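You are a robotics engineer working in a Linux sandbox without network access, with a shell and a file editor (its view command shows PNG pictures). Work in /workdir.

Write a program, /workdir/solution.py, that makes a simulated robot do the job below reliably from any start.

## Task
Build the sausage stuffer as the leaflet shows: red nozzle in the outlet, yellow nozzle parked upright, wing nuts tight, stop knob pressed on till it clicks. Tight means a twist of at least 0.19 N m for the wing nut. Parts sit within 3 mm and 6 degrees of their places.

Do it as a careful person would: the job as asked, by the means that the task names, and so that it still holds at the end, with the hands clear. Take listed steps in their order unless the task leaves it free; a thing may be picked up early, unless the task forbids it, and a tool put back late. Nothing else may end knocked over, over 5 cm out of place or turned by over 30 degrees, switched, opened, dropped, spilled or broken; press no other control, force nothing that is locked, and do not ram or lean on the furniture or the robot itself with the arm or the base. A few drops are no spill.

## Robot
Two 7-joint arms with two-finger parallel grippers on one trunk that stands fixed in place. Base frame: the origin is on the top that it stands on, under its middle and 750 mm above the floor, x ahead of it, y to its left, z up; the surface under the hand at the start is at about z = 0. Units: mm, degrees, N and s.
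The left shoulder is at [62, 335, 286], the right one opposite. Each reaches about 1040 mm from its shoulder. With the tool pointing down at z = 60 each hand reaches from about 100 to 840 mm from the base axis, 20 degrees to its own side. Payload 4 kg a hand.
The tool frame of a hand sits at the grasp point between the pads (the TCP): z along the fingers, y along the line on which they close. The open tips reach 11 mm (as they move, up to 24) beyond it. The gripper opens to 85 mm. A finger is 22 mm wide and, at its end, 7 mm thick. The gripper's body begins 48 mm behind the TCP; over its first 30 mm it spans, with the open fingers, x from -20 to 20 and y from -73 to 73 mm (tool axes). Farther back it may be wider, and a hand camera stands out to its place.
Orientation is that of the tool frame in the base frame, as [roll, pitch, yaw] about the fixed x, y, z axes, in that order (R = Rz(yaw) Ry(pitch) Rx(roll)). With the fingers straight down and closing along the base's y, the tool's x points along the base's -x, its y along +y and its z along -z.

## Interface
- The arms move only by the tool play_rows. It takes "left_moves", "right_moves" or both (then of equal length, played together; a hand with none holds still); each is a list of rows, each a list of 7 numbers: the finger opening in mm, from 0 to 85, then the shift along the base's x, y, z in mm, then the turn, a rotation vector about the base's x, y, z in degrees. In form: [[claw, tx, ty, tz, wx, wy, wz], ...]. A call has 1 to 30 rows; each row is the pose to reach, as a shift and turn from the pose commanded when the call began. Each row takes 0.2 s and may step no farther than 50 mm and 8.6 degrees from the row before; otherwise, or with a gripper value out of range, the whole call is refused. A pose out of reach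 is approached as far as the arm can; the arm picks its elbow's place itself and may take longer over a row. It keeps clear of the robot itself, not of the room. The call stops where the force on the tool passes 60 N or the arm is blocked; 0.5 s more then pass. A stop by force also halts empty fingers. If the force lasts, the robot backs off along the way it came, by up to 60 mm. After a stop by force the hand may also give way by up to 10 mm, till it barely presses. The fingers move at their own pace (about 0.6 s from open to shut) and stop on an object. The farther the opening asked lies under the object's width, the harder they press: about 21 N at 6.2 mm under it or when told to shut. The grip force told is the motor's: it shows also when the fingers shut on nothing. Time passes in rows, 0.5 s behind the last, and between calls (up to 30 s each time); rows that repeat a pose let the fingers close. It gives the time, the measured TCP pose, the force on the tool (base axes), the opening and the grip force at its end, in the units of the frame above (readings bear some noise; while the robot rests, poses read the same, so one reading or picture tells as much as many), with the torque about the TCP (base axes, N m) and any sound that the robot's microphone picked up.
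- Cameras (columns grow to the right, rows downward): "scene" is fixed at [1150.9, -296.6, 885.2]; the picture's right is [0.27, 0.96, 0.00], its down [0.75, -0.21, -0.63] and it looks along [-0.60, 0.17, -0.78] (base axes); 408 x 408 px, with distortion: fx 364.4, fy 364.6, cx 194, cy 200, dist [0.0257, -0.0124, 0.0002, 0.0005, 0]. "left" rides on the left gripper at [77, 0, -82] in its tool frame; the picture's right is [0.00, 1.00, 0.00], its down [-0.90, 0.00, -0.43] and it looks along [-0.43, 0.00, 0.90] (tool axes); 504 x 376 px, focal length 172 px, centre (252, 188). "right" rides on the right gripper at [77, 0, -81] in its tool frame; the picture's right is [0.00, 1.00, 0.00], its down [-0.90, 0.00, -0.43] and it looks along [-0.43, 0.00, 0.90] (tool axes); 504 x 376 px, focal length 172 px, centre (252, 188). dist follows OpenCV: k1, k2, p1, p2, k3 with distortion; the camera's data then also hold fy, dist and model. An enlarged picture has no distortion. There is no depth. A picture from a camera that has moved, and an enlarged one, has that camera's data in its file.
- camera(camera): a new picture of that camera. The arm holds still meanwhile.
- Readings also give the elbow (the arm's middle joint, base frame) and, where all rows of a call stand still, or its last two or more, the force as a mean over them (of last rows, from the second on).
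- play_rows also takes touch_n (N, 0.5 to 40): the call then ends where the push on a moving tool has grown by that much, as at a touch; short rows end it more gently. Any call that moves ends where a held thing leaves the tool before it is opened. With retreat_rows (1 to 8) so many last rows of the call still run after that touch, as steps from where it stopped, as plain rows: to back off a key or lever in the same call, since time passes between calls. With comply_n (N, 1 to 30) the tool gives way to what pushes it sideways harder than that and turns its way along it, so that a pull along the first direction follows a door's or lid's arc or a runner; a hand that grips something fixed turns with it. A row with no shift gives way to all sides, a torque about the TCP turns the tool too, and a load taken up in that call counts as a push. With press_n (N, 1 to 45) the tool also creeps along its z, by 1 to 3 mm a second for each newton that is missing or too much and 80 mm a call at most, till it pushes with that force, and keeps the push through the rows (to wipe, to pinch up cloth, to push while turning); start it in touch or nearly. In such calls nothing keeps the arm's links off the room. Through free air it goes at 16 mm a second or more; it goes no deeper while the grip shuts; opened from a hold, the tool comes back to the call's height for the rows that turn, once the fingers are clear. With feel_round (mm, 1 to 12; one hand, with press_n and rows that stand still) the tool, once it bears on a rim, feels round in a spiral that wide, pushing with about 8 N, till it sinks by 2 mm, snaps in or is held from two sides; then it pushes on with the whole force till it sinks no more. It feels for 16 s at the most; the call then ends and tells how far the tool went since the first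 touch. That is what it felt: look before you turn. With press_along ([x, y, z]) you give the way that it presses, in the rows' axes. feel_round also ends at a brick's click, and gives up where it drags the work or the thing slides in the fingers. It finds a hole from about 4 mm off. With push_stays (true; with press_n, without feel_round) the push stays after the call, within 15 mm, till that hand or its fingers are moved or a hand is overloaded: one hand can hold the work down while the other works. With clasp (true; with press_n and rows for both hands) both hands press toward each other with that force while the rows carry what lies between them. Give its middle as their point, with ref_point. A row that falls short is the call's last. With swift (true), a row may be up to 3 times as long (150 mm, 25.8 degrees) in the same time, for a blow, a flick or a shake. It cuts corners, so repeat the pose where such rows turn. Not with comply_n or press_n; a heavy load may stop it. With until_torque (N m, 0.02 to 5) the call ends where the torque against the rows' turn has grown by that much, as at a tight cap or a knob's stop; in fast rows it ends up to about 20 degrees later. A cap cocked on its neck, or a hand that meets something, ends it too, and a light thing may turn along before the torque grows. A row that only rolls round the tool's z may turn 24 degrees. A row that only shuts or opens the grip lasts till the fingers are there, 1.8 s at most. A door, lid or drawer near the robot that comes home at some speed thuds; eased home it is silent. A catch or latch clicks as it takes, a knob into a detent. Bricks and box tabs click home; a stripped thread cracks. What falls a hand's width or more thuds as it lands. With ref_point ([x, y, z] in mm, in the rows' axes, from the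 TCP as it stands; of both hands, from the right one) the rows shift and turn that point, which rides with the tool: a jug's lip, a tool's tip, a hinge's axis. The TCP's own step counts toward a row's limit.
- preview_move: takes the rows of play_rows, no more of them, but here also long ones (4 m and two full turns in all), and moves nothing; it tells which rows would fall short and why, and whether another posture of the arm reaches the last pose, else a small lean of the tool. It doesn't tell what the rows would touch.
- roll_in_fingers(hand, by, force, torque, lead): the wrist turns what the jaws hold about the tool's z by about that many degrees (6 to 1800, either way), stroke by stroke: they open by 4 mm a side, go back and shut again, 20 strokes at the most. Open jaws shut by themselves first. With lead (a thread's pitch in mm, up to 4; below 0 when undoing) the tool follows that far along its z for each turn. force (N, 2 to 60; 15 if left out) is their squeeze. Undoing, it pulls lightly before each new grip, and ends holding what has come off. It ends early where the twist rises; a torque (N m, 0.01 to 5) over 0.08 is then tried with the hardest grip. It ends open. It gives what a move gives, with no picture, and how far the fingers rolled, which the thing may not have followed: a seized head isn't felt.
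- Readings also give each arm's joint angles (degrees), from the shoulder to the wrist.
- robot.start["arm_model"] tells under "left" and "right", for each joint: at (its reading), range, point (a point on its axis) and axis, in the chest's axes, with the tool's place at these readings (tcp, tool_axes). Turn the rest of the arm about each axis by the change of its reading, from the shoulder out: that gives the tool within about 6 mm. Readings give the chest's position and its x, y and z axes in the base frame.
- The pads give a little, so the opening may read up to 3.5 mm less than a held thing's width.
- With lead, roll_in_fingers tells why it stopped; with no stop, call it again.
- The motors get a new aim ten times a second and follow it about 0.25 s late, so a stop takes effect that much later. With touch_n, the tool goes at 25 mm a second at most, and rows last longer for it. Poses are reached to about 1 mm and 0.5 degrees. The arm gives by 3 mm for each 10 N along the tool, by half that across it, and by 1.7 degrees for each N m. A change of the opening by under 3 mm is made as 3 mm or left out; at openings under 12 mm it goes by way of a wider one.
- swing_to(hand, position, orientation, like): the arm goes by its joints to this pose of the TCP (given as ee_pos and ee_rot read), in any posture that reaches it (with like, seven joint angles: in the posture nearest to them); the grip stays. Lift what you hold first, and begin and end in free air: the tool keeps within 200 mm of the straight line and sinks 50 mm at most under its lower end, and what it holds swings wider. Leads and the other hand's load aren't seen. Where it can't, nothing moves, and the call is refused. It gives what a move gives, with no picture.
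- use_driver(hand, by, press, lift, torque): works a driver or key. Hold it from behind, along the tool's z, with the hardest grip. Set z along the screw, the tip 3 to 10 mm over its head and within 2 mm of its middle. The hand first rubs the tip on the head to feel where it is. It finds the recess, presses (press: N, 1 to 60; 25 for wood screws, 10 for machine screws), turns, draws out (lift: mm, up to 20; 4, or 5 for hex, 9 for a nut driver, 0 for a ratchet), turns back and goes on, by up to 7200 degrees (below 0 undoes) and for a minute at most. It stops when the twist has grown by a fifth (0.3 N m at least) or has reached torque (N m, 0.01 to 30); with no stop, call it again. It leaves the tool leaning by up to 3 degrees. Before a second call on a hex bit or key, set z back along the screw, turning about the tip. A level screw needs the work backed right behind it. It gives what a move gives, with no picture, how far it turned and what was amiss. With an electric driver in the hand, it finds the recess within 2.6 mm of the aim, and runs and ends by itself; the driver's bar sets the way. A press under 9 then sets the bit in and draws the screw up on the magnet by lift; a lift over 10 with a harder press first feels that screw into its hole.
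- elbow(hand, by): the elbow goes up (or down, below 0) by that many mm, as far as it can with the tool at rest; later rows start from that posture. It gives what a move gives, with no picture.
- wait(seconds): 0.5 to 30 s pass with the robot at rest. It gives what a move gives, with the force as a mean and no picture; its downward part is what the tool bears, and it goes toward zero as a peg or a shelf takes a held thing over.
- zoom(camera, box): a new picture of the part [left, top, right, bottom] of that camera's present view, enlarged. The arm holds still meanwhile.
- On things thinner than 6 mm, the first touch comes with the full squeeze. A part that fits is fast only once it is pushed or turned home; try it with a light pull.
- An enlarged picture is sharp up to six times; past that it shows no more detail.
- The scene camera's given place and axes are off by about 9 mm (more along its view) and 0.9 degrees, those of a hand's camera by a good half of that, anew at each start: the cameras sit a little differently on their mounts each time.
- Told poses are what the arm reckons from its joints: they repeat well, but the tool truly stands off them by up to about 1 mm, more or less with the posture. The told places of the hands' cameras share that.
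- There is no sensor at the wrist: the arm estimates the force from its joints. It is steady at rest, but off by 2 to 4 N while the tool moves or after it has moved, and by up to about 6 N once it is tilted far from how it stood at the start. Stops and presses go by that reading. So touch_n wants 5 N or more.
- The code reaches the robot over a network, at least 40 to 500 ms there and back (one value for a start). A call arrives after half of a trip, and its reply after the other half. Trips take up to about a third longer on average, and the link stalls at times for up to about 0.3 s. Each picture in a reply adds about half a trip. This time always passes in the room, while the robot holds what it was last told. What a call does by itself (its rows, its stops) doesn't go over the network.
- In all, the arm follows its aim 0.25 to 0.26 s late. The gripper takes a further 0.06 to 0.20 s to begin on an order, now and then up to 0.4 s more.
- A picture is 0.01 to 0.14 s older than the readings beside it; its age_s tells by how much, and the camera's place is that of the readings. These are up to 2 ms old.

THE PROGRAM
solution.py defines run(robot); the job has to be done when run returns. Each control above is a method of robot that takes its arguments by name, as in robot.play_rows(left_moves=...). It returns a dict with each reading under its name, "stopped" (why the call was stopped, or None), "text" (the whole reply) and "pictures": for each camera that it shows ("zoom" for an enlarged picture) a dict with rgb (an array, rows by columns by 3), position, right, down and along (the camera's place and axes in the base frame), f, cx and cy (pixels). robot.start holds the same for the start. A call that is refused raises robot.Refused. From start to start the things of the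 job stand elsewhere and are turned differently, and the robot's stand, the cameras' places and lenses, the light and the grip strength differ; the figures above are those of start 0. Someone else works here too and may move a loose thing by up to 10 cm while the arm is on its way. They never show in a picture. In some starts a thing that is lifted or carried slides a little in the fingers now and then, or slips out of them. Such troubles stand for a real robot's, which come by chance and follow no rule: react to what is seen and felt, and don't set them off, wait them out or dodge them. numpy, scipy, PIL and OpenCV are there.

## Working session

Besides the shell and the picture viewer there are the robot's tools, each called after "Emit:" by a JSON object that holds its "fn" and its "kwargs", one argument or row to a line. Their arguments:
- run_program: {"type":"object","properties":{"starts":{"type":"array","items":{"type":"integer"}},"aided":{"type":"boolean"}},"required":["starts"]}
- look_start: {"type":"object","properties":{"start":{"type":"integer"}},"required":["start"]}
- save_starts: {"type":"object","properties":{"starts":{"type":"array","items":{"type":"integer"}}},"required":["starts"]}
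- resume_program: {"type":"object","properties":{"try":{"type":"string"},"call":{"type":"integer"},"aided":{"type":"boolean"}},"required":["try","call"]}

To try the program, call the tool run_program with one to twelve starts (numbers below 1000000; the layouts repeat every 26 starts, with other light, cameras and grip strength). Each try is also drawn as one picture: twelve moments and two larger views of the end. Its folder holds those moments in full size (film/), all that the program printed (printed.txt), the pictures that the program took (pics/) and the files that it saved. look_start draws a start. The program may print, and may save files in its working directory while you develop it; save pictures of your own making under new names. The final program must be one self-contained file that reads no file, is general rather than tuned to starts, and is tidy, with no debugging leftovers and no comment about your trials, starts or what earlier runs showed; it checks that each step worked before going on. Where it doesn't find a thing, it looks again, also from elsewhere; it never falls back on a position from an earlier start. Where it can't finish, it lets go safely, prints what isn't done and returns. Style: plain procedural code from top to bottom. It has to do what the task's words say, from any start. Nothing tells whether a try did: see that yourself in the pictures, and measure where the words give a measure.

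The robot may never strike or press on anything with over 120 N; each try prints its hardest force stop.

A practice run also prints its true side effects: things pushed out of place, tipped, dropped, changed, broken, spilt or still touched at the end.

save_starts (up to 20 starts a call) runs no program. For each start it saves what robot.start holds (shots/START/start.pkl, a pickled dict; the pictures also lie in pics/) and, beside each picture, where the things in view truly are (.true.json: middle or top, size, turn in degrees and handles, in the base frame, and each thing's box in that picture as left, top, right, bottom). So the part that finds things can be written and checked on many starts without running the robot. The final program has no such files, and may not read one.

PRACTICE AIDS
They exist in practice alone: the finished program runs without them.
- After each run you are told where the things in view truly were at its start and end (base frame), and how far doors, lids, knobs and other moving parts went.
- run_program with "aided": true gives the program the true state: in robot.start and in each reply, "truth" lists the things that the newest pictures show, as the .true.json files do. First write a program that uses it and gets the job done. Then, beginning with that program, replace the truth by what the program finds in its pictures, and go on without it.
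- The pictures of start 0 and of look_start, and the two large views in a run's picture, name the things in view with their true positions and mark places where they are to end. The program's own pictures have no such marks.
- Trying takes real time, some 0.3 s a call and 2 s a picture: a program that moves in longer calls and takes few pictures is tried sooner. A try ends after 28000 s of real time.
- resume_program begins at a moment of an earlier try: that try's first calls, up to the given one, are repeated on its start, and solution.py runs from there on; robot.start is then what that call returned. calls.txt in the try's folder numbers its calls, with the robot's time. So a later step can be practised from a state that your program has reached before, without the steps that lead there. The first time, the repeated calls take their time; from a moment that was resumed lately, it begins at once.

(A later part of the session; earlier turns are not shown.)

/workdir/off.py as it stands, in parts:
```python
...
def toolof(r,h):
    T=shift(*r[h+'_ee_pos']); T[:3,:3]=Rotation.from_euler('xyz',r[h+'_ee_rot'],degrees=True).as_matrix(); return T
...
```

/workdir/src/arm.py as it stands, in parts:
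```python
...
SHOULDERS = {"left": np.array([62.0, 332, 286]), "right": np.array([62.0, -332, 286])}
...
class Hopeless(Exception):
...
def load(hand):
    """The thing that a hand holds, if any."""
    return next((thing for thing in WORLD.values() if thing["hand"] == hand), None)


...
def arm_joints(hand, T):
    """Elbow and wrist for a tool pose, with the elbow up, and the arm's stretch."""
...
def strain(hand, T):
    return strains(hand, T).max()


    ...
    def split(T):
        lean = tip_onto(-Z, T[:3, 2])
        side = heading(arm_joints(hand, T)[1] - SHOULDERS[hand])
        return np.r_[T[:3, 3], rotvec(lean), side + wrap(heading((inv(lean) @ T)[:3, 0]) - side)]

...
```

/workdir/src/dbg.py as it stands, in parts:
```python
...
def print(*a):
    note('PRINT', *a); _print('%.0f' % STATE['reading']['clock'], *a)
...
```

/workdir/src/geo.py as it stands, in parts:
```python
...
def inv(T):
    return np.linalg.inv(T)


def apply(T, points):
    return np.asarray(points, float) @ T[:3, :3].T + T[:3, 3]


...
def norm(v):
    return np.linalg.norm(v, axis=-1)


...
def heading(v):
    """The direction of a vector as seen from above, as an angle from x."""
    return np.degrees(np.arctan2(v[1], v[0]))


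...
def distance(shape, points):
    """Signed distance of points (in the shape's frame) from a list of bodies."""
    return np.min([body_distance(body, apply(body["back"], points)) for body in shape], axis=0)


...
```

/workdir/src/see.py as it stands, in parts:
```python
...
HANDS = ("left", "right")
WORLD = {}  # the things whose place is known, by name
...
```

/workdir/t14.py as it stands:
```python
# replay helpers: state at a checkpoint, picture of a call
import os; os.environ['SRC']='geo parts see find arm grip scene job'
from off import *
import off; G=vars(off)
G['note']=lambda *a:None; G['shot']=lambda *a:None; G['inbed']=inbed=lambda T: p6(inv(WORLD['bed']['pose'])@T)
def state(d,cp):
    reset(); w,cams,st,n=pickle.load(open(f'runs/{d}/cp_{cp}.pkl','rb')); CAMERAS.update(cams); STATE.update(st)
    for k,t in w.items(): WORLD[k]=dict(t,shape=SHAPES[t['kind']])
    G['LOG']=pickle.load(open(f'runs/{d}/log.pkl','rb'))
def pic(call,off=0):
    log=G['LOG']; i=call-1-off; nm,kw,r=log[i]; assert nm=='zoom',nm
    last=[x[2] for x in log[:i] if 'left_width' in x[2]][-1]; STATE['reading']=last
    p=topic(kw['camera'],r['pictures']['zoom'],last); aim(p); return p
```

Emit:
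{"fn": "run_program", "kwargs": {
  "starts": [401,404,407,410,413,416,419,422],
  "aided": true
}}

```text
start 401: the program ran to its end; ended at 997 s after 482 calls; force stops 0; side effects: none; picture: runs/037_start401/film.png
truly, at the start (base frame, mm): barrel gasket middle [790.0, -401.0, 23.0], turned 135.0 degrees; stuffer barrel middle [581.0, -314.0, 72.0], turned 140.0 degrees; stuffer piston middle [697.0, -477.0, 104.0], turned 135.0 degrees; gear head middle [247.0, 17.0, 38.0], turned -63.0 degrees; thick washer middle [704.0, -138.0, 22.0], turned 135.0 degrees; thick washer middle [665.0, -99.0, 22.0], turned 135.0 degrees; stuffer crank middle [767.0, -243.0, 25.0], turned 135.0 degrees; wide nozzle middle [373.0, 172.0, 34.0], turned 168.0 degrees; thin nozzle middle [395.0, -20.0, 70.0], turned -14.0 degrees; nozzle fork middle [539.0, 27.0, 47.0], turned 135.0 degrees; wing nut middle [728.0, -353.0, 23.0], turned 116.0 degrees; wing nut middle [454.0, 202.0, 11.0], turned -22.0 degrees; stop knob middle [807.0, -494.0, 14.0], turned -177.0 degrees; sausage stuffer leaflet middle [456.0, -492.0, 133.0], turned 127.0 degrees; stuffer bed middle [480.0, -155.0, 113.0], turned 135.0 degrees; stuffer board middle [520.0, -131.0, 16.0], turned 135.0 degrees
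truly, at the end (base frame, mm): barrel gasket middle [494.0, -169.0, 65.0], turned 91.0 degrees; stuffer barrel middle [495.0, -169.0, 128.0], turned -176.0 degrees; stuffer piston middle [494.0, -170.0, 167.0], turned 156.0 degrees; gear head middle [509.0, -183.0, 208.0], turned 135.0 degrees; thick washer middle [448.0, -216.0, 200.0], turned 60.0 degrees; thick washer middle [665.0, -99.0, 22.0], turned 135.0 degrees; stuffer crank middle [564.0, -239.0, 180.0], turned 135.0 degrees; wide nozzle middle [413.0, -86.0, 46.0], turned 45.0 degrees; thin nozzle middle [487.0, -76.0, 84.0], turned 70.0 degrees; nozzle fork middle [429.0, -104.0, 61.0], turned 135.0 degrees; wing nut middle [728.0, -353.0, 23.0], turned 116.0 degrees; wing nut middle [448.0, -216.0, 219.0], turned -163.0 degrees; stop knob middle [494.0, -170.0, 261.0], turned 87.0 degrees; sausage stuffer leaflet middle [459.0, -493.0, 133.0], turned 128.0 degrees
145 barrel: it slipped out of the fingers
259 head: it slipped out of the fingers
347 washer 1: it slipped out of the fingers
420 nut 1: it slipped out of the fingers
516 knob: it slipped out of the fingers
571 knob: the right hand was stopped on its way: stopped in row 13 (right hand): the arm was blocked (upper arm on something outside); the commanded pose is now the measured one
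572 knob: it can't go to its place as it sits in the fingers
626 knob: the right hand was stopped on its way: stopped in row 17 (right hand): the arm was blocked (upper arm on something outside); the commanded pose is now the measured one
686 crank: it slipped out of the fingers
795 red nozzle: it slipped out of the fingers
end 997

start 404: the program ran to its end; ended at 643 s after 372 calls; force stops 0; side effects: ww stuffer nozzle is still touched; picture: runs/037_start404/film.png
truly, at the start (base frame, mm): barrel gasket middle [755.0, -224.0, 23.0], turned 135.0 degrees; stuffer barrel middle [594.0, -114.0, 72.0], turned -28.0 degrees; stuffer piston middle [661.0, -300.0, 104.0], turned 135.0 degrees; gear head middle [128.0, 172.0, 38.0], turned 41.0 degrees; thick washer middle [668.0, 39.0, 22.0], turned 135.0 degrees; thick washer middle [629.0, 78.0, 22.0], turned 135.0 degrees; stuffer crank middle [732.0, -66.0, 25.0], turned 135.0 degrees; wide nozzle middle [338.0, 348.0, 34.0], turned 169.0 degrees; thin nozzle middle [477.0, 312.0, 58.0], turned 55.0 degrees; nozzle fork middle [503.0, 204.0, 47.0], turned 135.0 degrees; wing nut middle [629.0, 4.0, 23.0], turned 88.0 degrees; wing nut middle [298.0, 148.0, 23.0], turned 3.0 degrees; stop knob middle [606.0, 188.0, 14.0], turned -140.0 degrees; sausage stuffer leaflet middle [454.0, -331.0, 133.0], turned 140.0 degrees; stuffer bed middle [445.0, 22.0, 113.0], turned 135.0 degrees; stuffer board middle [484.0, 46.0, 16.0], turned 135.0 degrees
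truly, at the end (base frame, mm): barrel gasket middle [459.0, 8.0, 65.0], turned -106.0 degrees; stuffer barrel middle [460.0, 7.0, 128.0], turned 2.0 degrees; gear head middle [473.0, -6.0, 208.0], turned 135.0 degrees; thick washer middle [412.0, -39.0, 200.0], turned -122.0 degrees; thick washer middle [629.0, 78.0, 22.0], turned 135.0 degrees; stuffer crank middle [529.0, -62.0, 180.0], turned 135.0 degrees; wide nozzle middle [312.0, 272.0, 383.0], turned -134.0 degrees; thin nozzle middle [477.0, 312.0, 58.0], turned 55.0 degrees; nozzle fork middle [503.0, 204.0, 47.0], turned 135.0 degrees; wing nut middle [629.0, 4.0, 23.0], turned 88.0 degrees; wing nut middle [413.0, -39.0, 219.0], turned -141.0 degrees; stop knob middle [459.0, 7.0, 261.0], turned -156.0 degrees
103 gasket: it slipped out of the fingers
298 washer 1: it slipped out of the fingers
421 knob: it slipped out of the fingers
556 red nozzle: it slipped out of the fingers
606 red nozzle: swing_to was refused: it found no way there; nothing moved
608 red nozzle: swing_to was refused: it found no way there; nothing moved
610 red nozzle: swing_to was refused: it found no way there; nothing moved
614 red nozzle: swing_to was refused: it found no way there; nothing moved
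617 red nozzle: swing_to was refused: it found no way there; nothing moved
620 red nozzle: swing_to was refused: it found no way there; nothing moved
624 red nozzle: swing_to was refused: it found no way there; nothing moved
FAILED red nozzle gave up on the red nozzle
628 clear: swing_to was refused: it found no way there; nothing moved
631 clear: swing_to was refused: it found no way there; nothing moved
633 Stopped: gave up on the clear. Not done: red nozzle, fork, yellow nozzle.
635 last move: swing_to was refused: it found no way there; nothing moved
638 last move: swing_to was refused: it found no way there; nothing moved
642 last move: swing_to was refused: it found no way there; nothing moved
643 The hands are not clear: gave up on the last move.
end 643

start 407: the program ran to its end; ended at 1644 s after 698 calls; force stops 0; side effects: none; picture: runs/037_start407/film.png
truly, at the start (base frame, mm): barrel gasket middle [755.0, -365.0, 23.0], turned 135.0 degrees; stuffer barrel middle [583.0, -242.0, 72.0], turned -159.0 degrees; stuffer piston middle [658.0, -418.0, 104.0], turned -33.0 degrees; gear head middle [155.0, 93.0, 38.0], turned -146.0 degrees; thick washer middle [668.0, -102.0, 22.0], turned 135.0 degrees; thick washer middle [629.0, -63.0, 22.0], turned 135.0 degrees; stuffer crank middle [732.0, -208.0, 25.0], turned 135.0 degrees; wide nozzle middle [338.0, 207.0, 34.0], turned 169.0 degrees; thin nozzle middle [409.0, 147.0, 70.0], turned 55.0 degrees; nozzle fork middle [503.0, 63.0, 47.0], turned 135.0 degrees; wing nut middle [474.0, 86.0, 23.0], turned 135.0 degrees; wing nut middle [240.0, -126.0, 11.0], turned -3.0 degrees; stop knob middle [347.0, -35.0, 26.0], turned -106.0 degrees; sausage stuffer leaflet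 middle [413.0, -463.0, 133.0], turned 129.0 degrees; stuffer bed middle [445.0, -119.0, 113.0], turned 135.0 degrees; stuffer board middle [484.0, -95.0, 16.0], turned 135.0 degrees
truly, at the end (base frame, mm): barrel gasket middle [460.0, -134.0, 65.0], turned 124.0 degrees; stuffer barrel middle [460.0, -134.0, 128.0], turned -132.0 degrees; stuffer piston middle [459.0, -134.0, 167.0], turned 8.0 degrees; gear head middle [473.0, -148.0, 208.0], turned 135.0 degrees; thick washer middle [413.0, -180.0, 200.0], turned 90.0 degrees; thick washer middle [629.0, -63.0, 22.0], turned 135.0 degrees; stuffer crank middle [529.0, -204.0, 180.0], turned 135.0 degrees; wide nozzle middle [377.0, -51.0, 46.0], turned 45.0 degrees; thin nozzle middle [451.0, -41.0, 84.0], turned 120.0 degrees; nozzle fork middle [441.0, -8.0, 31.0], turned -59.0 degrees; wing nut middle [413.0, -181.0, 219.0], turned 124.0 degrees; wing nut middle [240.0, -126.0, 11.0], turned -3.0 degrees; stop knob middle [459.0, -134.0, 261.0], turned 115.0 degrees; sausage stuffer leaflet middle [413.0, -463.0, 133.0], turned 129.0 degrees
199 head: it slipped out of the fingers
303 washer 1: it slipped out of the fingers
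420 nut 1: it slipped out of the fingers
554 knob: it slipped out of the fingers
727 crank: it slipped out of the fingers
817 red nozzle: it slipped out of the fingers
903 fork: it slipped out of the fingers
FAILED fork the fork is nowhere to be seen
1580 yellow nozzle: it slipped out of the fingers
end 1644

start 410: the program ran to its end; ended at 1235 s after 634 calls; force stops 0; side effects: none; picture: runs/037_start410/film.png
truly, at the start (base frame, mm): barrel gasket middle [754.0, -295.0, 23.0], turned 135.0 degrees; stuffer barrel middle [655.0, -227.0, 72.0], turned 168.0 degrees; stuffer piston middle [661.0, -371.0, 104.0], turned 135.0 degrees; gear head middle [166.0, 153.0, 38.0], turned -153.0 degrees; thick washer middle [668.0, -32.0, 22.0], turned 135.0 degrees; thick washer middle [629.0, 7.0, 22.0], turned 135.0 degrees; stuffer crank middle [732.0, -137.0, 25.0], turned 135.0 degrees; wide nozzle middle [338.0, 278.0, 34.0], turned 169.0 degrees; thin nozzle middle [292.0, 64.0, 70.0], turned 17.0 degrees; nozzle fork middle [503.0, 133.0, 47.0], turned 135.0 degrees; wing nut middle [540.0, 83.0, 23.0], turned 36.0 degrees; wing nut middle [318.0, 122.0, 23.0], turned 131.0 degrees; stop knob middle [506.0, -247.0, 26.0], turned -13.0 degrees; stuffer bed middle [445.0, -49.0, 113.0], turned 135.0 degrees; stuffer board middle [484.0, -25.0, 16.0], turned 135.0 degrees; sausage stuffer leaflet middle [438.0, -396.0, 133.0], turned 133.0 degrees
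truly, at the end (base frame, mm): barrel gasket middle [460.0, -64.0, 65.0], turned -131.0 degrees; stuffer barrel middle [459.0, -64.0, 128.0], turned -166.0 degrees; stuffer piston middle [459.0, -63.0, 167.0], turned 168.0 degrees; gear head middle [474.0, -77.0, 208.0], turned 135.0 degrees; thick washer middle [413.0, -111.0, 200.0], turned -155.0 degrees; thick washer middle [629.0, 7.0, 22.0], turned 135.0 degrees; stuffer crank middle [527.0, -129.0, 53.0], turned 94.0 degrees; wide nozzle middle [377.0, 20.0, 46.0], turned 49.0 degrees; thin nozzle middle [452.0, 29.0, 84.0], turned 107.0 degrees; nozzle fork middle [393.0, 2.0, 61.0], turned 135.0 degrees; wing nut middle [540.0, 83.0, 23.0], turned 36.0 degrees; wing nut middle [413.0, -110.0, 219.0], turned 32.0 degrees; stop knob middle [459.0, -63.0, 261.0], turned -18.0 degrees; sausage stuffer leaflet middle [438.0, -396.0, 133.0], turned 133.0 degrees
146 barrel: it slipped out of the fingers
239 head: it slipped out of the fingers
316 washer 1: it slipped out of the fingers
395 nut 1: it slipped out of the fingers
471 knob: it slipped out of the fingers
556 crank: it slipped out of the fingers
FAILED crank the crank is nowhere to be seen
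944 red nozzle: it slipped out of the fingers
1005 red nozzle: it slipped out of the fingers
1039 red nozzle: it slipped out of the fingers
1127 fork: it slipped out of the fingers
end 1235

start 413: the program ran to its end; ended at 926 s after 452 calls; force stops 0; side effects: none; picture: runs/037_start413/film.png
truly, at the start (base frame, mm): barrel gasket middle [719.0, -259.0, 23.0], turned 135.0 degrees; stuffer barrel middle [597.0, -196.0, 72.0], turned 7.0 degrees; stuffer piston middle [626.0, -336.0, 104.0], turned 135.0 degrees; gear head middle [223.0, 107.0, 38.0], turned 45.0 degrees; thick washer middle [633.0, 4.0, 22.0], turned 135.0 degrees; thick washer middle [594.0, 43.0, 22.0], turned 135.0 degrees; stuffer crank middle [696.0, -102.0, 25.0], turned 135.0 degrees; wide nozzle middle [302.0, 313.0, 34.0], turned 169.0 degrees; thin nozzle middle [371.0, 322.0, 70.0], turned -118.0 degrees; nozzle fork middle [468.0, 169.0, 47.0], turned 135.0 degrees; wing nut middle [479.0, -138.0, 23.0], turned 64.0 degrees; wing nut middle [361.0, 159.0, 23.0], turned 178.0 degrees; stop knob middle [586.0, 148.0, 14.0], turned 11.0 degrees; stuffer bed middle [409.0, -13.0, 113.0], turned 135.0 degrees; sausage stuffer leaflet middle [415.0, -379.0, 133.0], turned 129.0 degrees; stuffer board middle [449.0, 11.0, 16.0], turned 135.0 degrees
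truly, at the end (base frame, mm): barrel gasket middle [424.0, -29.0, 65.0], turned -136.0 degrees; stuffer barrel middle [424.0, -29.0, 128.0], turned 31.0 degrees; stuffer piston middle [424.0, -29.0, 167.0], turned -179.0 degrees; gear head middle [438.0, -42.0, 208.0], turned 135.0 degrees; thick washer middle [377.0, -75.0, 200.0], turned -21.0 degrees; thick washer middle [594.0, 43.0, 22.0], turned 135.0 degrees; stuffer crank middle [493.0, -98.0, 180.0], turned 135.0 degrees; wide nozzle middle [341.0, 54.0, 46.0], turned 24.0 degrees; thin nozzle middle [415.0, 65.0, 84.0], turned 1.0 degrees; nozzle fork middle [359.0, 38.0, 61.0], turned 135.0 degrees; wing nut middle [479.0, -138.0, 23.0], turned 64.0 degrees; wing nut middle [378.0, -75.0, 219.0], turned 39.0 degrees; stop knob middle [424.0, -29.0, 261.0], turned -119.0 degrees; sausage stuffer leaflet middle [411.0, -387.0, 133.0], turned 130.0 degrees
198 head: it slipped out of the fingers
296 washer 1: it slipped out of the fingers
379 nut 1: it slipped out of the fingers
457 knob: it slipped out of the fingers
590 crank: it is not where it was seen
680 red nozzle: it slipped out of the fingers
775 fork: it slipped out of the fingers
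869 yellow nozzle: it slipped out of the fingers
end 926

start 416: the program ran to its end; ended at 1200 s after 503 calls; force stops 0; side effects: none; picture: runs/037_start416/film.png
truly, at the start (base frame, mm): barrel gasket middle [755.0, -365.0, 23.0], turned 135.0 degrees; stuffer barrel middle [608.0, -308.0, 72.0], turned 51.0 degrees; stuffer piston middle [827.0, -258.0, 104.0], turned -54.0 degrees; gear head middle [201.0, 127.0, 38.0], turned -64.0 degrees; thick washer middle [668.0, -102.0, 22.0], turned 135.0 degrees; thick washer middle [629.0, -63.0, 22.0], turned 135.0 degrees; stuffer crank middle [732.0, -208.0, 25.0], turned 135.0 degrees; wide nozzle middle [338.0, 207.0, 34.0], turned 169.0 degrees; thin nozzle middle [383.0, 125.0, 70.0], turned 131.0 degrees; nozzle fork middle [503.0, 63.0, 47.0], turned 135.0 degrees; wing nut middle [524.0, 41.0, 23.0], turned 111.0 degrees; wing nut middle [560.0, 105.0, 11.0], turned 77.0 degrees; stop knob middle [530.0, -28.0, 26.0], turned -12.0 degrees; stuffer bed middle [445.0, -119.0, 113.0], turned 135.0 degrees; sausage stuffer leaflet middle [431.0, -487.0, 133.0], turned 133.0 degrees; stuffer board middle [484.0, -95.0, 16.0], turned 135.0 degrees
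truly, at the end (base frame, mm): barrel gasket middle [460.0, -135.0, 65.0], turned 88.0 degrees; stuffer barrel middle [460.0, -134.0, 128.0], turned 82.0 degrees; stuffer piston middle [460.0, -135.0, 167.0], turned -14.0 degrees; gear head middle [473.0, -148.0, 208.0], turned 135.0 degrees; thick washer middle [413.0, -180.0, 200.0], turned -140.0 degrees; thick washer middle [629.0, -63.0, 22.0], turned 135.0 degrees; stuffer crank middle [529.0, -203.0, 180.0], turned 135.0 degrees; wide nozzle middle [377.0, -51.0, 46.0], turned 47.0 degrees; thin nozzle middle [452.0, -40.0, 84.0], turned -164.0 degrees; nozzle fork middle [394.0, -68.0, 61.0], turned 135.0 degrees; wing nut middle [524.0, 41.0, 23.0], turned 111.0 degrees; wing nut middle [462.0, 64.0, 20.0], turned -85.0 degrees; stop knob middle [460.0, -135.0, 261.0], turned 9.0 degrees; sausage stuffer leaflet middle [431.0, -487.0, 133.0], turned 133.0 degrees
100 gasket: it slipped out of the fingers
282 washer 1: it slipped out of the fingers
361 nut 1: it slipped out of the fingers
403 nut 1: no grip on the nut is free
434 nut 1: no grip on the nut is free
507 nut 1: it slipped out of the fingers
539 nut 1: no grip on the nut is free
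608 nut 1: the open fingers met something
638 nut 1: the open fingers met something
641 nut 1: there is no headway with it
FAILED nut 1 gave up on the nut 1
759 red nozzle: it slipped out of the fingers
844 fork: no grip on the fork is free
907 fork: it slipped out of the fingers
1006 fork: it stopped 22 mm short of its place
1007 fork: it can't go to its place as it sits in the fingers
1039 fork: it is not where it was seen
1119 fork: there is no headway with it
end 1200

start 419: the program ran to its end; ended at 1013 s after 426 calls; force stops 0; side effects: none; picture: runs/037_start419/film.png
truly, at the start (base frame, mm): barrel gasket middle [755.0, -224.0, 23.0], turned 135.0 degrees; stuffer barrel middle [590.0, -116.0, 72.0], turned -167.0 degrees; stuffer piston middle [635.0, -260.0, 104.0], turned -167.0 degrees; gear head middle [241.0, 158.0, 38.0], turned 84.0 degrees; thick washer middle [668.0, 39.0, 22.0], turned 135.0 degrees; thick washer middle [629.0, 78.0, 22.0], turned 135.0 degrees; stuffer crank middle [732.0, -66.0, 25.0], turned 135.0 degrees; wide nozzle middle [338.0, 348.0, 34.0], turned 169.0 degrees; thin nozzle middle [503.0, 147.0, 70.0], turned 86.0 degrees; nozzle fork middle [503.0, 204.0, 47.0], turned 135.0 degrees; wing nut middle [667.0, -172.0, 23.0], turned -1.0 degrees; wing nut middle [344.0, 247.0, 23.0], turned -62.0 degrees; stop knob middle [824.0, -130.0, 26.0], turned -128.0 degrees; sausage stuffer leaflet middle [446.0, -333.0, 133.0], turned 138.0 degrees; stuffer bed middle [445.0, 22.0, 113.0], turned 135.0 degrees; stuffer board middle [484.0, 46.0, 16.0], turned 135.0 degrees
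truly, at the end (base frame, mm): barrel gasket middle [460.0, 7.0, 65.0], turned -129.0 degrees; stuffer barrel middle [460.0, 7.0, 128.0], turned -140.0 degrees; stuffer piston middle [460.0, 7.0, 167.0], turned -123.0 degrees; gear head middle [473.0, -7.0, 208.0], turned 135.0 degrees; thick washer middle [413.0, -39.0, 200.0], turned -123.0 degrees; thick washer middle [629.0, 78.0, 22.0], turned 135.0 degrees; stuffer crank middle [529.0, -62.0, 180.0], turned 135.0 degrees; wide nozzle middle [377.0, 90.0, 46.0], turned 38.0 degrees; thin nozzle middle [451.0, 101.0, 84.0], turned -152.0 degrees; nozzle fork middle [393.0, 73.0, 61.0], turned 135.0 degrees; wing nut middle [667.0, -172.0, 23.0], turned -1.0 degrees; wing nut middle [413.0, -39.0, 219.0], turned -141.0 degrees; stop knob middle [460.0, 7.0, 261.0], turned -60.0 degrees; sausage stuffer leaflet middle [446.0, -333.0, 133.0], turned 138.0 degrees
236 head: it slipped out of the fingers
348 washer 1: it slipped out of the fingers
430 nut 1: it slipped out of the fingers
526 knob: it slipped out of the fingers
693 red nozzle: it slipped out of the fingers
799 fork: it slipped out of the fingers
940 yellow nozzle: it slipped out of the fingers
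end 1012

start 422: the program ran to its end; ended at 594 s after 295 calls; force stops 0; side effects: ww stuffer knob is still touched; ww stuffer leaflet is still touched; picture: runs/037_start422/film.png
truly, at the start (base frame, mm): barrel gasket middle [755.0, -295.0, 23.0], turned 135.0 degrees; stuffer barrel middle [579.0, -246.0, 72.0], turned -173.0 degrees; stuffer piston middle [670.0, -358.0, 104.0], turned 50.0 degrees; gear head middle [194.0, 195.0, 38.0], turned 113.0 degrees; thick washer middle [668.0, -32.0, 22.0], turned 135.0 degrees; thick washer middle [629.0, 7.0, 22.0], turned 135.0 degrees; stuffer crank middle [732.0, -137.0, 25.0], turned 135.0 degrees; wide nozzle middle [338.0, 278.0, 34.0], turned 169.0 degrees; thin nozzle middle [598.0, 139.0, 58.0], turned 141.0 degrees; nozzle fork middle [503.0, 133.0, 47.0], turned 135.0 degrees; wing nut middle [548.0, -125.0, 23.0], turned 173.0 degrees; wing nut middle [721.0, 0.0, 11.0], turned 26.0 degrees; stop knob middle [570.0, -7.0, 26.0], turned -168.0 degrees; sausage stuffer leaflet middle [466.0, -406.0, 133.0], turned 138.0 degrees; stuffer bed middle [445.0, -49.0, 113.0], turned 135.0 degrees; stuffer board middle [484.0, -25.0, 16.0], turned 135.0 degrees
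truly, at the end (base frame, mm): barrel gasket middle [459.0, -62.0, 65.0], turned 114.0 degrees; stuffer barrel middle [460.0, -64.0, 128.0], turned -148.0 degrees; stuffer piston middle [459.0, -64.0, 167.0], turned 78.0 degrees; gear head middle [474.0, -77.0, 208.0], turned 135.0 degrees; thick washer middle [413.0, -109.0, 200.0], turned 112.0 degrees; thick washer middle [630.0, 8.0, 22.0], turned 135.0 degrees; stuffer crank middle [732.0, -137.0, 25.0], turned 135.0 degrees; wide nozzle middle [338.0, 278.0, 34.0], turned -155.0 degrees; thin nozzle middle [598.0, 139.0, 58.0], turned 141.0 degrees; nozzle fork middle [504.0, 133.0, 47.0], turned 135.0 degrees; wing nut middle [413.0, -110.0, 219.0], turned -148.0 degrees; wing nut middle [721.0, 0.0, 11.0], turned 26.0 degrees; stop knob middle [568.0, 58.0, 75.0], turned 30.0 degrees; stuffer board middle [485.0, -24.0, 16.0], turned 135.0 degrees; stuffer bed middle [445.0, -48.0, 113.0], turned 135.0 degrees; sausage stuffer leaflet middle [476.0, -387.0, 135.0], turned 135.0 degrees
253 washer 1: it slipped out of the fingers
358 nut 1: it slipped out of the fingers
479 knob: it slipped out of the fingers
541 knob: the right hand was stopped on its way: stopped in row 14 (right hand): the arm was blocked (upper arm on something outside); the commanded pose is now the measured one
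542 knob: it can't go to its place as it sits in the fingers
547 knob: the right hand was stopped on its way: stopped in row 7 (right hand): the arm was blocked (upper arm on something outside); the commanded pose is now the measured one
551 knob: the right hand was stopped on its way: stopped in row 6 (right hand): the arm was blocked (upper arm on something outside); the commanded pose is now the measured one
556 knob: the right hand was stopped on its way: stopped in row 6 (right hand): the arm was blocked (upper arm on something outside); the commanded pose is now the measured one
560 knob: the right hand was stopped on its way: stopped in row 5 (right hand): the arm was blocked (upper arm on something outside); the commanded pose is now the measured one
565 knob: the right hand was stopped on its way: stopped in row 4 (right hand): the arm was blocked (upper arm on something outside); the commanded pose is now the measured one
FAILED knob gave up on the knob
570 clear: the right hand was stopped on its way: stopped in row 5 (right hand): the arm was blocked (upper arm on something outside); the commanded pose is now the measured one
576 clear: the right hand was stopped on its way: stopped in row 2 (right hand): the arm was blocked (upper arm on something outside); the commanded pose is now the measured one
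577 Stopped: gave up on the clear. Not done: knob, crank, red nozzle, fork, yellow nozzle.
581 last move: the right hand was stopped on its way: stopped in row 3 (right hand): the arm was blocked (upper arm on something outside); the commanded pose is now the measured one
587 last move: the right hand was stopped on its way: stopped in row 2 (right hand): the arm was blocked (upper arm on something outside); the commanded pose is now the measured one
592 last move: the right hand was stopped on its way: stopped in row 2 (right hand): the arm was blocked (upper arm on something outside); the commanded pose is now the measured one
594 The hands are not clear: gave up on the last move.
end 594
```

```bash
cd /workdir; cat > t23.py <<'E'
from t14 import *
d,a,b=sys.argv[1],int(sys.argv[2]),int(sys.argv[3]); h=sys.argv[4] if len(sys.argv)>4 else 'right'
log=pickle.load(open(f'runs/{d}/log.pkl','rb')); np.set_printoptions(precision=0,suppress=True)
for i,(n,kw,r) in enumerate(log):
    if a<=i+1<=b and h+'_ee_pos' in r and (h+'_moves' in kw or kw.get('hand')==h):
        T=toolof(r,h); print(i+1,'%.0f'%r['clock'],n[:5],len(kw.get(h+'_moves',[])),T[:3,3],'z',(T[:3,2]*100),'x%.0f'%heading(T[:3,0]),np.array(r[h+'_joint angles']),'elb',np.array(r[h+'_elbow']),'mod',arm_joints(h,T)[0],'%.1f'%strain(h,T),(r['stopped'] or '')[:25])
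E
grep -n "PRINT" runs/037_start422/notes.txt | cut -c1-100 | head -6; python3 t23.py 037_start422 200 272
```

```text
87:[134 253s] PRINT washer 1: it slipped out of the fingers
118:[182 358s] PRINT nut 1: it slipped out of the fingers
149:[237 479s] PRINT knob: it slipped out of the fingers
159:[258 541s] PRINT knob: the right hand was stopped on its way: stopped in row 14 (right hand): th
161:[259 542s] PRINT knob: it can't go to its place as it sits in the fingers
165:[262 547s] PRINT knob: the right hand was stopped on its way: stopped in row 7 (right hand): the
201 405 play_ 5 [ 543. -168.  137.] z [  3.  34. -94.] x-97 [ 14.  34.  12.  97. -34.  51. -79.] elb [ 294. -276.  632.] mod [ 297. -302.  634.] 0.2 
202 407 play_ 9 [ 543. -168.  329.] z [  4.  34. -94.] x-97 [ 17.  23.  16.  77. -26.  79. -94.] elb [ 222. -287.  672.] mod [ 224. -311.  674.] 0.2 
203 413 play_ 25 [164. 130. 328.] z [-17. -28. -94.] x60 [ 64.  39. -23.  52.   7. 109. -24.] elb [181. -95. 613.] mod [132. -85. 620.] 0.9 
204 416 play_ 11 [167. 139.  78.] z [-17. -28. -94.] x60 [ 63.  52. -20.  75.  10.  74. -24.] elb [214. -36. 544.] mod [150. -19. 553.] 0.0 
206 417 play_ 4 [168. 139.  62.] z [-18. -28. -94.] x60 [ 63.  54. -20.  75.  10.  72. -23.] elb [219. -30. 535.] mod [154. -14. 545.] 0.0 
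207 419 play_ 7 [168. 139.  50.] z [-18. -28. -94.] x60 [ 63.  55. -20.  75.  10.  70. -23.] elb [220. -26. 529.] mod [155.  -9. 539.] 0.0 
208 421 play_ 2 [168. 140.  49.] z [-18. -28. -94.] x60 [ 63.  55. -20.  75.  10.  70. -23.] elb [220. -25. 528.] mod [155.  -8. 538.] 0.0 
209 422 play_ 6 [176. 152.  92.] z [-18. -28. -94.] x60 [ 63.  53. -20.  70.  10.  77. -22.] elb [216. -33. 540.] mod [155. -17. 549.] 0.0 
210 425 play_ 6 [157. 121.  88.] z [  -1.    0. -100.] x60 [ 65.  38. -18. 100.  16.  44. -31.] elb [ 172. -101.  621.] mod [114. -90. 627.] 0.0 
212 427 play_ 4 [157. 121.  70.] z [  -1.   -0. -100.] x60 [ 66.  39. -18. 101.  16.  42. -32.] elb [174. -90. 612.] mod [116. -79. 618.] 0.0 
213 429 play_ 9 [157. 121.  38.] z [   0.   -0. -100.] x60 [ 68.  43. -16. 102.  18.  37. -34.] elb [174. -69. 596.] mod [119. -59. 601.] 0.0 
215 431 play_ 2 [157. 121.  38.] z [   0.   -0. -100.] x60 [ 68.  43. -16. 102.  18.  37. -34.] elb [174. -70. 596.] mod [119. -60. 602.] 0.0 
216 432 play_ 2 [157. 121.  38.] z [   0.   -0. -100.] x60 [ 68.  43. -16. 102.  18.  37. -34.] elb [174. -70. 596.] mod [119. -60. 602.] 0.0 
217 434 play_ 6 [157. 122.  68.] z [   0.   -0. -100.] x60 [ 67.  40. -17. 101.  16.  42. -32.] elb [171. -88. 611.] mod [115. -78. 617.] 0.0 
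218 439 play_ 19 [ 414. -110.  266.] z [  -0.    0. -100.] x122 [  6.  21. -36.  93.  13.  70.  78.] elb [ 207. -322.  680.] mod [ 166. -266.  688.] 0.2 
221 441 play_ 5 [ 413. -109.  244.] z [  -0.    1. -100.] x123 [  6.  22. -36.  96.  13.  66.  78.] elb [ 214. -321.  677.] mod [ 172. -263.  686.] 0.2 
223 442 play_ 2 [ 412. -108.  245.] z [   1.    1. -100.] x123 [  6.  22. -36.  96.  14.  66.  77.] elb [ 211. -320.  678.] mod [ 169. -263.  687.] 0.2 
225 444 play_ 5 [ 412. -109.  236.] z [   1.    0. -100.] x123 [  6.  22. -35.  97.  14.  64.  77.] elb [ 216. -319.  677.] mod [ 173. -261.  686.] 0.2 
226 450 play_ 9 [ 413. -109.  234.] z [   1.    0. -100.] x-57 [ 34.  18.   3.  98.  -1.  63. -89.] elb [ 172. -260.  685.] mod [ 173. -261.  685.] 0.2 
227 454 play_ 13 [ 412. -108.  251.] z [   1.   -1. -100.] x122 [-14.  51. -94.  94.  51.  90.  40.] elb [ 371. -418.  556.] mod [ 169. -262.  687.] 0.2 
229 463 play_ 26 [ 380. -610.  401.] z [   0.    0. -100.] x-30 [-83.  34. -82.  70.  34. 102. -19.] elb [  77. -556.  640.] mod [ 143. -403.  693.] 0.1 
247 515 play_ 18 [661. -88. 144.] z [  -0.   -0. -100.] x-30 [  6.  63. -53.  48.  46.  84. -72.] elb [ 432. -301.  480.] mod [ 380. -203.  530.] 0.1 
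249 527 play_ 10 [610. -85.  85.] z [-24.  52. -82.] x-64 [-14.  73. -61.  61.  24.  70. -91.] elb [ 447. -437.  413.] mod [ 420. -283.  502.] 0.1 
251 529 play_ 4 [605. -76.  70.] z [-24.  52. -82.] x-64 [-14.  74. -62.  62.  25.  68. -92.] elb [ 450. -435.  404.] mod [ 422. -277.  497.] 0.1 
252 531 play_ 9 [598. -58.  43.] z [-24.  52. -82.] x-64 [-12.  76. -60.  64.  26.  64. -92.] elb [ 456. -425.  393.] mod [ 426. -265.  486.] 0.1 
254 533 play_ 2 [598. -58.  43.] z [-24.  52. -82.] x-64 [-12.  76. -60.  64.  26.  64. -92.] elb [ 456. -425.  393.] mod [ 426. -265.  486.] 0.1 
255 535 play_ 6 [598. -58.  74.] z [-24.  52. -82.] x-64 [-12.  73. -61.  63.  24.  67. -93.] elb [ 450. -425.  412.] mod [ 417. -267.  503.] 0.1 
257 537 play_ 3 [598. -58.  91.] z [-24.  52. -82.] x-64 [-13.  72. -62.  63.  24.  68. -94.] elb [ 448. -426.  419.] mod [ 411. -268.  511.] 0.1 
258 541 play_ 28 [592. -14. 102.] z [-31.  62. -72.] x18 [-12.  82. -76.  58.  31.  73. -19.] elb [ 464. -425.  354.] mod [ 425. -259.  486.] 0.1 stopped in row 14 (right 
262 547 play_ 18 [596.  -2. 106.] z [-32.  64. -70.] x39 [-11.  83. -78.  55.  32.  74.  10.] elb [ 467. -417.  345.] mod [ 428. -256.  480.] 0.1 stopped in row 7 (right h
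265 551 play_ 14 [598.   6. 111.] z [-32.  66. -68.] x54 [-10.  82. -76.  55.  28.  73.  31.] elb [ 467. -413.  351.] mod [ 429. -255.  478.] 0.2 stopped in row 6 (right h
268 556 play_ 11 [600.  14. 111.] z [-32.  68. -66.] x72 [ -9.  82. -74.  54.  25.  72.  52.] elb [ 468. -408.  352.] mod [ 431. -253.  473.] 0.2 stopped in row 6 (right h
271 560 play_ 8 [598.  22. 107.] z [-33.  69. -64.] x90 [ -9.  82. -72.  53.  22.  71.  70.] elb [ 470. -402.  351.] mod [ 434. -250.  465.] 0.3 stopped in row 5 (right h
```

```bash
cd /workdir; grep -n "PRINT" runs/037_start404/notes.txt | cut -c1-100 | head -7; python3 t23.py 037_start404 300 345 left;  python3 t23.py 037_start404 300 345 right
```

```text
24:[51 103s] PRINT gasket: it slipped out of the fingers
108:[166 298s] PRINT washer 1: it slipped out of the fingers
154:[233 421s] PRINT knob: it slipped out of the fingers
200:[305 556s] PRINT red nozzle: it slipped out of the fingers
208:[328 606s] PRINT red nozzle: swing_to was refused: it found no way there; nothing moved
209:[331 608s] PRINT red nozzle: swing_to was refused: it found no way there; nothing moved
210:[334 610s] PRINT red nozzle: swing_to was refused: it found no way there; nothing moved
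309 568 play_ 11 [308. 362. 358.] z [   0.    1. -100.] x-27 [ 23. -10.  24. 106.   5.  84.  27.] elb [ -6. 364. 700.] mod [ -4. 324. 702.] 0.2 
311 571 play_ 12 [310. 330. 358.] z [   0.   -0. -100.] x33 [ 16.  -9.  13. 105.   2.  84. -36.] elb [ -1. 353. 702.] mod [ -2. 333. 702.] 0.1 
313 576 play_ 11 [337. 428. 148.] z [   0.   -0. -100.] x90 [  0.  12.  24. 128.  -8.  41. -61.] elb [154. 336. 696.] mod [145. 361. 698.] 0.2 
315 580 play_ 12 [407. 388. 148.] z [  -0.    0. -100.] x30 [ -3.  18.   8. 118.  -4.  44. -16.] elb [194. 342. 685.] mod [193. 353. 685.] 0.1 
317 586 play_ 11 [380. 610. 400.] z [  -0.    0. -100.] x30 [-28.  15.  19.  72.  -5.  94.  16.] elb [158. 388. 691.] mod [144. 403. 693.] 0.1 
300 548 play_ 4 [325. 343.  81.] z [ 20.  17. -96.] x135 [ 54.  70. -56.  52.  65.  70.  36.] elb [298. -18. 438.] mod [174.  13. 500.] 0.1 
301 550 play_ 9 [332. 349.  49.] z [ 20.  17. -97.] x135 [ 54.  72. -54.  50.  66.  68.  36.] elb [299. -10. 418.] mod [181.  24. 477.] 0.1 
303 552 play_ 2 [332. 348.  50.] z [ 19.  18. -97.] x135 [ 54.  72. -55.  51.  66.  67.  36.] elb [302. -12. 419.] mod [182.  22. 479.] 0.1 
304 553 play_ 2 [332. 348.  50.] z [ 19.  18. -97.] x135 [ 54.  72. -55.  51.  66.  67.  37.] elb [302. -13. 419.] mod [182.  22. 479.] 0.1 
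305 556 play_ 10 [332. 348.  80.] z [ 19.  18. -97.] x135 [ 54.  71. -57.  50.  66.  70.  38.] elb [300. -16. 431.] mod [180.  15. 493.] 0.1 
307 559 play_ 2 [332. 348.  80.] z [ 19.  18. -97.] x135 [ 54.  71. -57.  50.  66.  70.  38.] elb [300. -16. 431.] mod [180.  15. 493.] 0.1 
308 565 play_ 29 [ 380. -610.  400.] z [   0.    1. -100.] x-30 [-72.  22. -49.  70.  16.  95.  -3.] elb [  98. -475.  679.] mod [ 144. -404.  692.] 0.1 
318 592 play_ 30 [321. 340.  98.] z [ 19.  18. -97.] x135 [ -96.  -62. -140.   53.  -32.   60.   82.] elb [ 81.  42. 482.] mod [171.   7. 511.] 0.1 
320 595 play_ 4 [326. 342.  82.] z [ 20.  17. -96.] x135 [ -96.  -63. -140.   52.  -33.   59.   82.] elb [ 85.  48. 471.] mod [175.  12. 500.] 0.1 
321 597 play_ 9 [332. 348.  50.] z [ 20.  17. -96.] x135 [ -97.  -67. -141.   51.  -34.   57.   82.] elb [ 92.  57. 449.] mod [181.  23. 478.] 0.1 
323 599 play_ 2 [332. 348.  51.] z [ 19.  18. -97.] x135 [ -98.  -66. -142.   51.  -34.   57.   83.] elb [ 94.  56. 451.] mod [182.  22. 479.] 0.1 
324 600 play_ 2 [332. 348.  51.] z [ 19.  18. -97.] x135 [ -97.  -66. -141.   52.  -34.   57.   83.] elb [ 93.  56. 452.] mod [182.  22. 480.] 0.1 
325 602 play_ 6 [332. 348.  81.] z [ 19.  18. -97.] x135 [ -97.  -64. -140.   50.  -34.   60.   82.] elb [ 93.  50. 465.] mod [180.  15. 493.] 0.2 
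326 605 play_ 13 [306. 272. 400.] z [ 19.  18. -97.] x135 [-101.  -44. -137.   29.  -27.   98.   78.] elb [ 99. -35. 584.] mod [153. -66. 599.] 0.8 
327 606 play_ 1 [306. 272. 400.] z [ 19.  18. -97.] x135 [-101.  -44. -137.   29.  -27.   98.   78.] elb [ 99. -35. 584.] mod [153. -66. 599.] 0.8 
329 608 play_ 1 [306. 272. 400.] z [ 19.  18. -97.] x135 [-101.  -44. -137.   29.  -27.   98.   78.] elb [ 99. -35. 584.] mod [153. -66. 599.] 0.8 
331 610 play_ 1 [306. 272. 400.] z [ 19.  18. -97.] x135 [-101.  -44. -137.   29.  -27.   98.   78.] elb [ 99. -35. 584.] mod [153. -66. 599.] 0.8 
334 614 play_ 1 [306. 272. 400.] z [ 19.  18. -97.] x135 [-101.  -44. -137.   29.  -27.   98.   78.] elb [ 99. -35. 584.] mod [153. -66. 599.] 0.8 
337 617 play_ 1 [306. 272. 400.] z [ 19.  18. -97.] x135 [-101.  -44. -137.   29.  -27.   98.   78.] elb [ 99. -35. 584.] mod [153. -65. 599.] 0.8 
340 620 play_ 1 [306. 272. 400.] z [ 19.  18. -97.] x135 [-101.  -44. -137.   29.  -27.   98.   78.] elb [ 99. -35. 584.] mod [153. -66. 599.] 0.8 
343 624 play_ 1 [306. 272. 400.] z [ 19.  18. -97.] x135 [-101.  -44. -137.   29.  -27.   98.   78.] elb [ 99. -35. 584.] mod [153. -65. 599.] 0.8 
```

```bash
cd /workdir; cat > t24.py <<'E'
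from t14 import *
np.set_printoptions(precision=0,suppress=True)
for d in sorted(sum([glob.glob(f'runs/{x}_*') for x in sys.argv[1:]],[])):
    d=d.split('/')[-1]; state(d,'gasket'); L=WORLD['leaflet']; rows=[]; flips=0; sw=0
    for i,(n,kw,r) in enumerate(G['LOG']):
        sw+=n=='swing_to'
        for h in HANDS:
            if h+'_ee_pos' in r and (h+'_moves' in kw):
                T=toolof(r,h); e=np.array(r[h+'_elbow']); m,w,_=arm_joints(h,T)
                f=lambda e: distance(L['shape'],apply(inv(L['pose']),np.vstack([np.linspace(SHOULDERS[h],e,12),np.linspace(e,w,12)]))).min()
                rows.append((f(e),f(m),norm(e-m),m[2]-e[2],i+1,h=='left',r[h+'_joint angles'][1],abs(r[h+'_joint angles'][2])))
    R=np.array(rows); k=R[:,0].argmin()
    print(d,'min true gap %.0f (model %.0f, call %d)'%(R[k,0],R[k,1],R[k,4]),'min model %.0f'%R[:,1].min(),'dev 50/90/max',np.percentile(R[:,2],[50,90,100]),'drop max %.0f'%R[:,3].max(),'j2min %.0f j3max %.0f swings %d'%(R[:,6].min(),R[:,7].max(),sw),flush=True)
E
OMP_NUM_THREADS=1 python3 t24.py 037 036 033 032; python3 - <<'E'
import pickle
s=pickle.load(open('/workdir/shots/0/start.pkl','rb'))
for h in ('left','right'):
    m=s['arm_model'][h]; print(h, m.keys() if isinstance(m,dict) else type(m)); print(m)
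E
grep -l "elbow" runs/*/calls.txt | head
```

```text
032_start200 min true gap 78 (model 110, call 402) min model 89 dev 50/90/max [ 83. 256. 318.] drop max 160 j2min -18 j3max 102 swings 3
032_start202 min true gap 72 (model 129, call 238) min model 94 dev 50/90/max [147. 268. 321.] drop max 187 j2min -29 j3max 97 swings 3
032_start203 min true gap 85 (model 106, call 382) min model 104 dev 50/90/max [105. 248. 296.] drop max 167 j2min -18 j3max 95 swings 3
032_start205 min true gap 89 (model 90, call 378) min model 90 dev 50/90/max [ 53. 215. 329.] drop max 171 j2min -18 j3max 102 swings 5
032_start209 min true gap 75 (model 109, call 240) min model 85 dev 50/90/max [101. 299. 319.] drop max 180 j2min -18 j3max 100 swings 3
032_start222 min true gap 86 (model 107, call 249) min model 107 dev 50/90/max [ 87. 243. 287.] drop max 144 j2min -38 j3max 95 swings 3
032_start224 min true gap 71 (model 95, call 348) min model 91 dev 50/90/max [126. 211. 302.] drop max 166 j2min -15 j3max 91 swings 3
032_start225 min true gap 93 (model 96, call 45) min model 95 dev 50/90/max [ 74. 129. 196.] drop max 70 j2min -8 j3max 90 swings 2
033_start206 min true gap 64 (model 107, call 368) min model 97 dev 50/90/max [ 67. 295. 338.] drop max 170 j2min -9 j3max 104 swings 4
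033_start207 min true gap 64 (model 84, call 450) min model 84 dev 50/90/max [ 58. 279. 321.] drop max 183 j2min -16 j3max 98 swings 3
033_start210 min true gap 96 (model 181, call 562) min model 99 dev 50/90/max [ 53. 199. 302.] drop max 166 j2min -30 j3max 105 swings 5
033_start235 min true gap 76 (model 85, call 351) min model 85 dev 50/90/max [ 76. 279. 326.] drop max 184 j2min -18 j3max 101 swings 4
033_start248 min true gap 85 (model 109, call 246) min model 104 dev 50/90/max [ 84. 246. 296.] drop max 152 j2min -18 j3max 96 swings 3
033_start261 min true gap 74 (model 85, call 322) min model 84 dev 50/90/max [ 96. 292. 324.] drop max 173 j2min -19 j3max 100 swings 4
033_start277 min true gap 90 (model 91, call 45) min model 91 dev 50/90/max [ 42. 132. 279.] drop max 153 j2min -28 j3max 93 swings 2
033_start285 min true gap 80 (model 83, call 383) min model 83 dev 50/90/max [ 65. 227. 325.] drop max 169 j2min -16 j3max 101 swings 4
036_start338 min true gap 94 (model 118, call 391) min model 109 dev 50/90/max [ 89. 259. 342.] drop max 175 j2min -8 j3max 104 swings 3
036_start341 min true gap 70 (model 87, call 324) min model 87 dev 50/90/max [108. 245. 289.] drop max 146 j2min -18 j3max 93 swings 3
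036_start342 min true gap 68 (model 91, call 366) min model 91 dev 50/90/max [158. 284. 315.] drop max 163 j2min -16 j3max 99 swings 3
036_start344 min true gap 68 (model 98, call 388) min model 98 dev 50/90/max [ 80. 265. 318.] drop max 175 j2min -15 j3max 99 swings 3
036_start345 min true gap 74 (model 111, call 370) min model 84 dev 50/90/max [ 95. 265. 315.] drop max 181 j2min -29 j3max 99 swings 2
036_start348 min true gap 99 (model 101, call 430) min model 101 dev 50/90/max [ 80. 221. 258.] drop max 115 j2min -18 j3max 87 swings 3
036_start350 min true gap 118 (model 123, call 485) min model 122 dev 50/90/max [ 82. 225. 303.] drop max 169 j2min -18 j3max 90 swings 3
036_start351 min true gap 107 (model 107, call 53) min model 107 dev 50/90/max [ 35. 267. 351.] drop max 175 j2min -0 j3max 106 swings 4
037_start401 min true gap 69 (model 136, call 310) min model 91 dev 50/90/max [ 52. 175. 274.] drop max 127 j2min -2 j3max 93 swings 2
037_start404 min true gap 102 (model 103, call 69) min model 103 dev 50/90/max [ 44. 105. 265.] drop max 123 j2min -67 j3max 142 swings 3
037_start407 min true gap 52 (model 65, call 317) min model 63 dev 50/90/max [ 35.  93. 242.] drop max 98 j2min -21 j3max 144 swings 7
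037_start410 min true gap 75 (model 87, call 299) min model 87 dev 50/90/max [ 40. 126. 251.] drop max 100 j2min -24 j3max 88 swings 11
037_start413 min true gap 46 (model 92, call 261) min model 89 dev 50/90/max [ 40. 213. 295.] drop max 152 j2min -32 j3max 96 swings 3
037_start416 min true gap 106 (model 105, call 45) min model 105 dev 50/90/max [ 33.  75. 194.] drop max 56 j2min -28 j3max 73 swings 3
037_start419 min true gap 72 (model 85, call 225) min model 85 dev 50/90/max [ 61. 174. 265.] drop max 122 j2min -18 j3max 88 swings 3
037_start422 min true gap 47 (model 93, call 281) min model 92 dev 50/90/max [ 30. 179. 287.] drop max 134 j2min -16 j3max 94 swings 3
left dict_keys(['at', 'range', 'point', 'axis', 'slides', 'tcp', 'tool_axes'])
{'at': [24.67, 12.0, -17.64, 84.5, 3.65, 84.08, 137.63], 'range': [[-175.0, 175.0], [-126.0, 126.0], [-175.0, 175.0], [2.0, 145.0], [-175.0, 175.0], [-117.0, 117.0], [-175.0, 175.0]], 'point': [[60.0, 330.0, -128.3], [62.2, 334.9, 0.0], [104.7, 322.4, 205.8], [140.2, 299.4, 412.0], [289.2, 155.1, 390.8], [367.0, 84.1, 379.9], [366.9, 84.0, 212.4]], 'axis': [[0.0, 0.0, -1.0], [0.4173, 0.9088, 0.0], [0.189, -0.0868, 0.9781], [0.667, 0.7424, -0.063], [0.7355, -0.6696, -0.1035], [0.6733, 0.7394, 0.0003], [0.0, 0.0005, -1.0]], 'slides': [False, False, False, False, False, False, False], 'tcp': [366.9, 84.1, 70.4], 'tool_axes': [[-1.0, -0.0009, 0.0], [-0.0009, 1.0, 0.0005], [0.0, 0.0005, -1.0]]}
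right dict_keys(['at', 'range', 'point', 'axis', 'slides', 'tcp', 'tool_axes'])
{'at': [120.37, -30.68, 74.48, 100.58, 29.46, 88.73, 130.91], 'range': [[-175.0, 175.0], [-126.0, 126.0], [-175.0, 175.0], [2.0, 145.0], [-175.0, 175.0], [-117.0, 117.0], [-175.0, 175.0]], 'point': [[60.0, -330.0, -128.3], [64.6, -327.3, 0.0], [124.4, -416.7, 181.0], [174.6, -505.6, 365.0], [307.0, -344.6, 363.2], [376.3, -264.5, 360.7], [376.0, -264.6, 193.3]], 'axis': [[0.0, 0.0, 1.0], [-0.8628, -0.5056, 0.0], [-0.258, 0.4403, -0.86], [-0.6499, 0.5796, 0.4917], [-0.6554, -0.7549, 0.0237], [-0.7551, 0.6556, 0.0], [0.001, 0.0011, 1.0]], 'slides': [False, False, False, False, False, False, False], 'tcp': [375.9, -264.7, 51.2], 'tool_axes': [[-1.0, 0.0008, 0.001], [0.0008, 1.0, -0.0011], [-0.001, -0.0011, -1.0]]}
```

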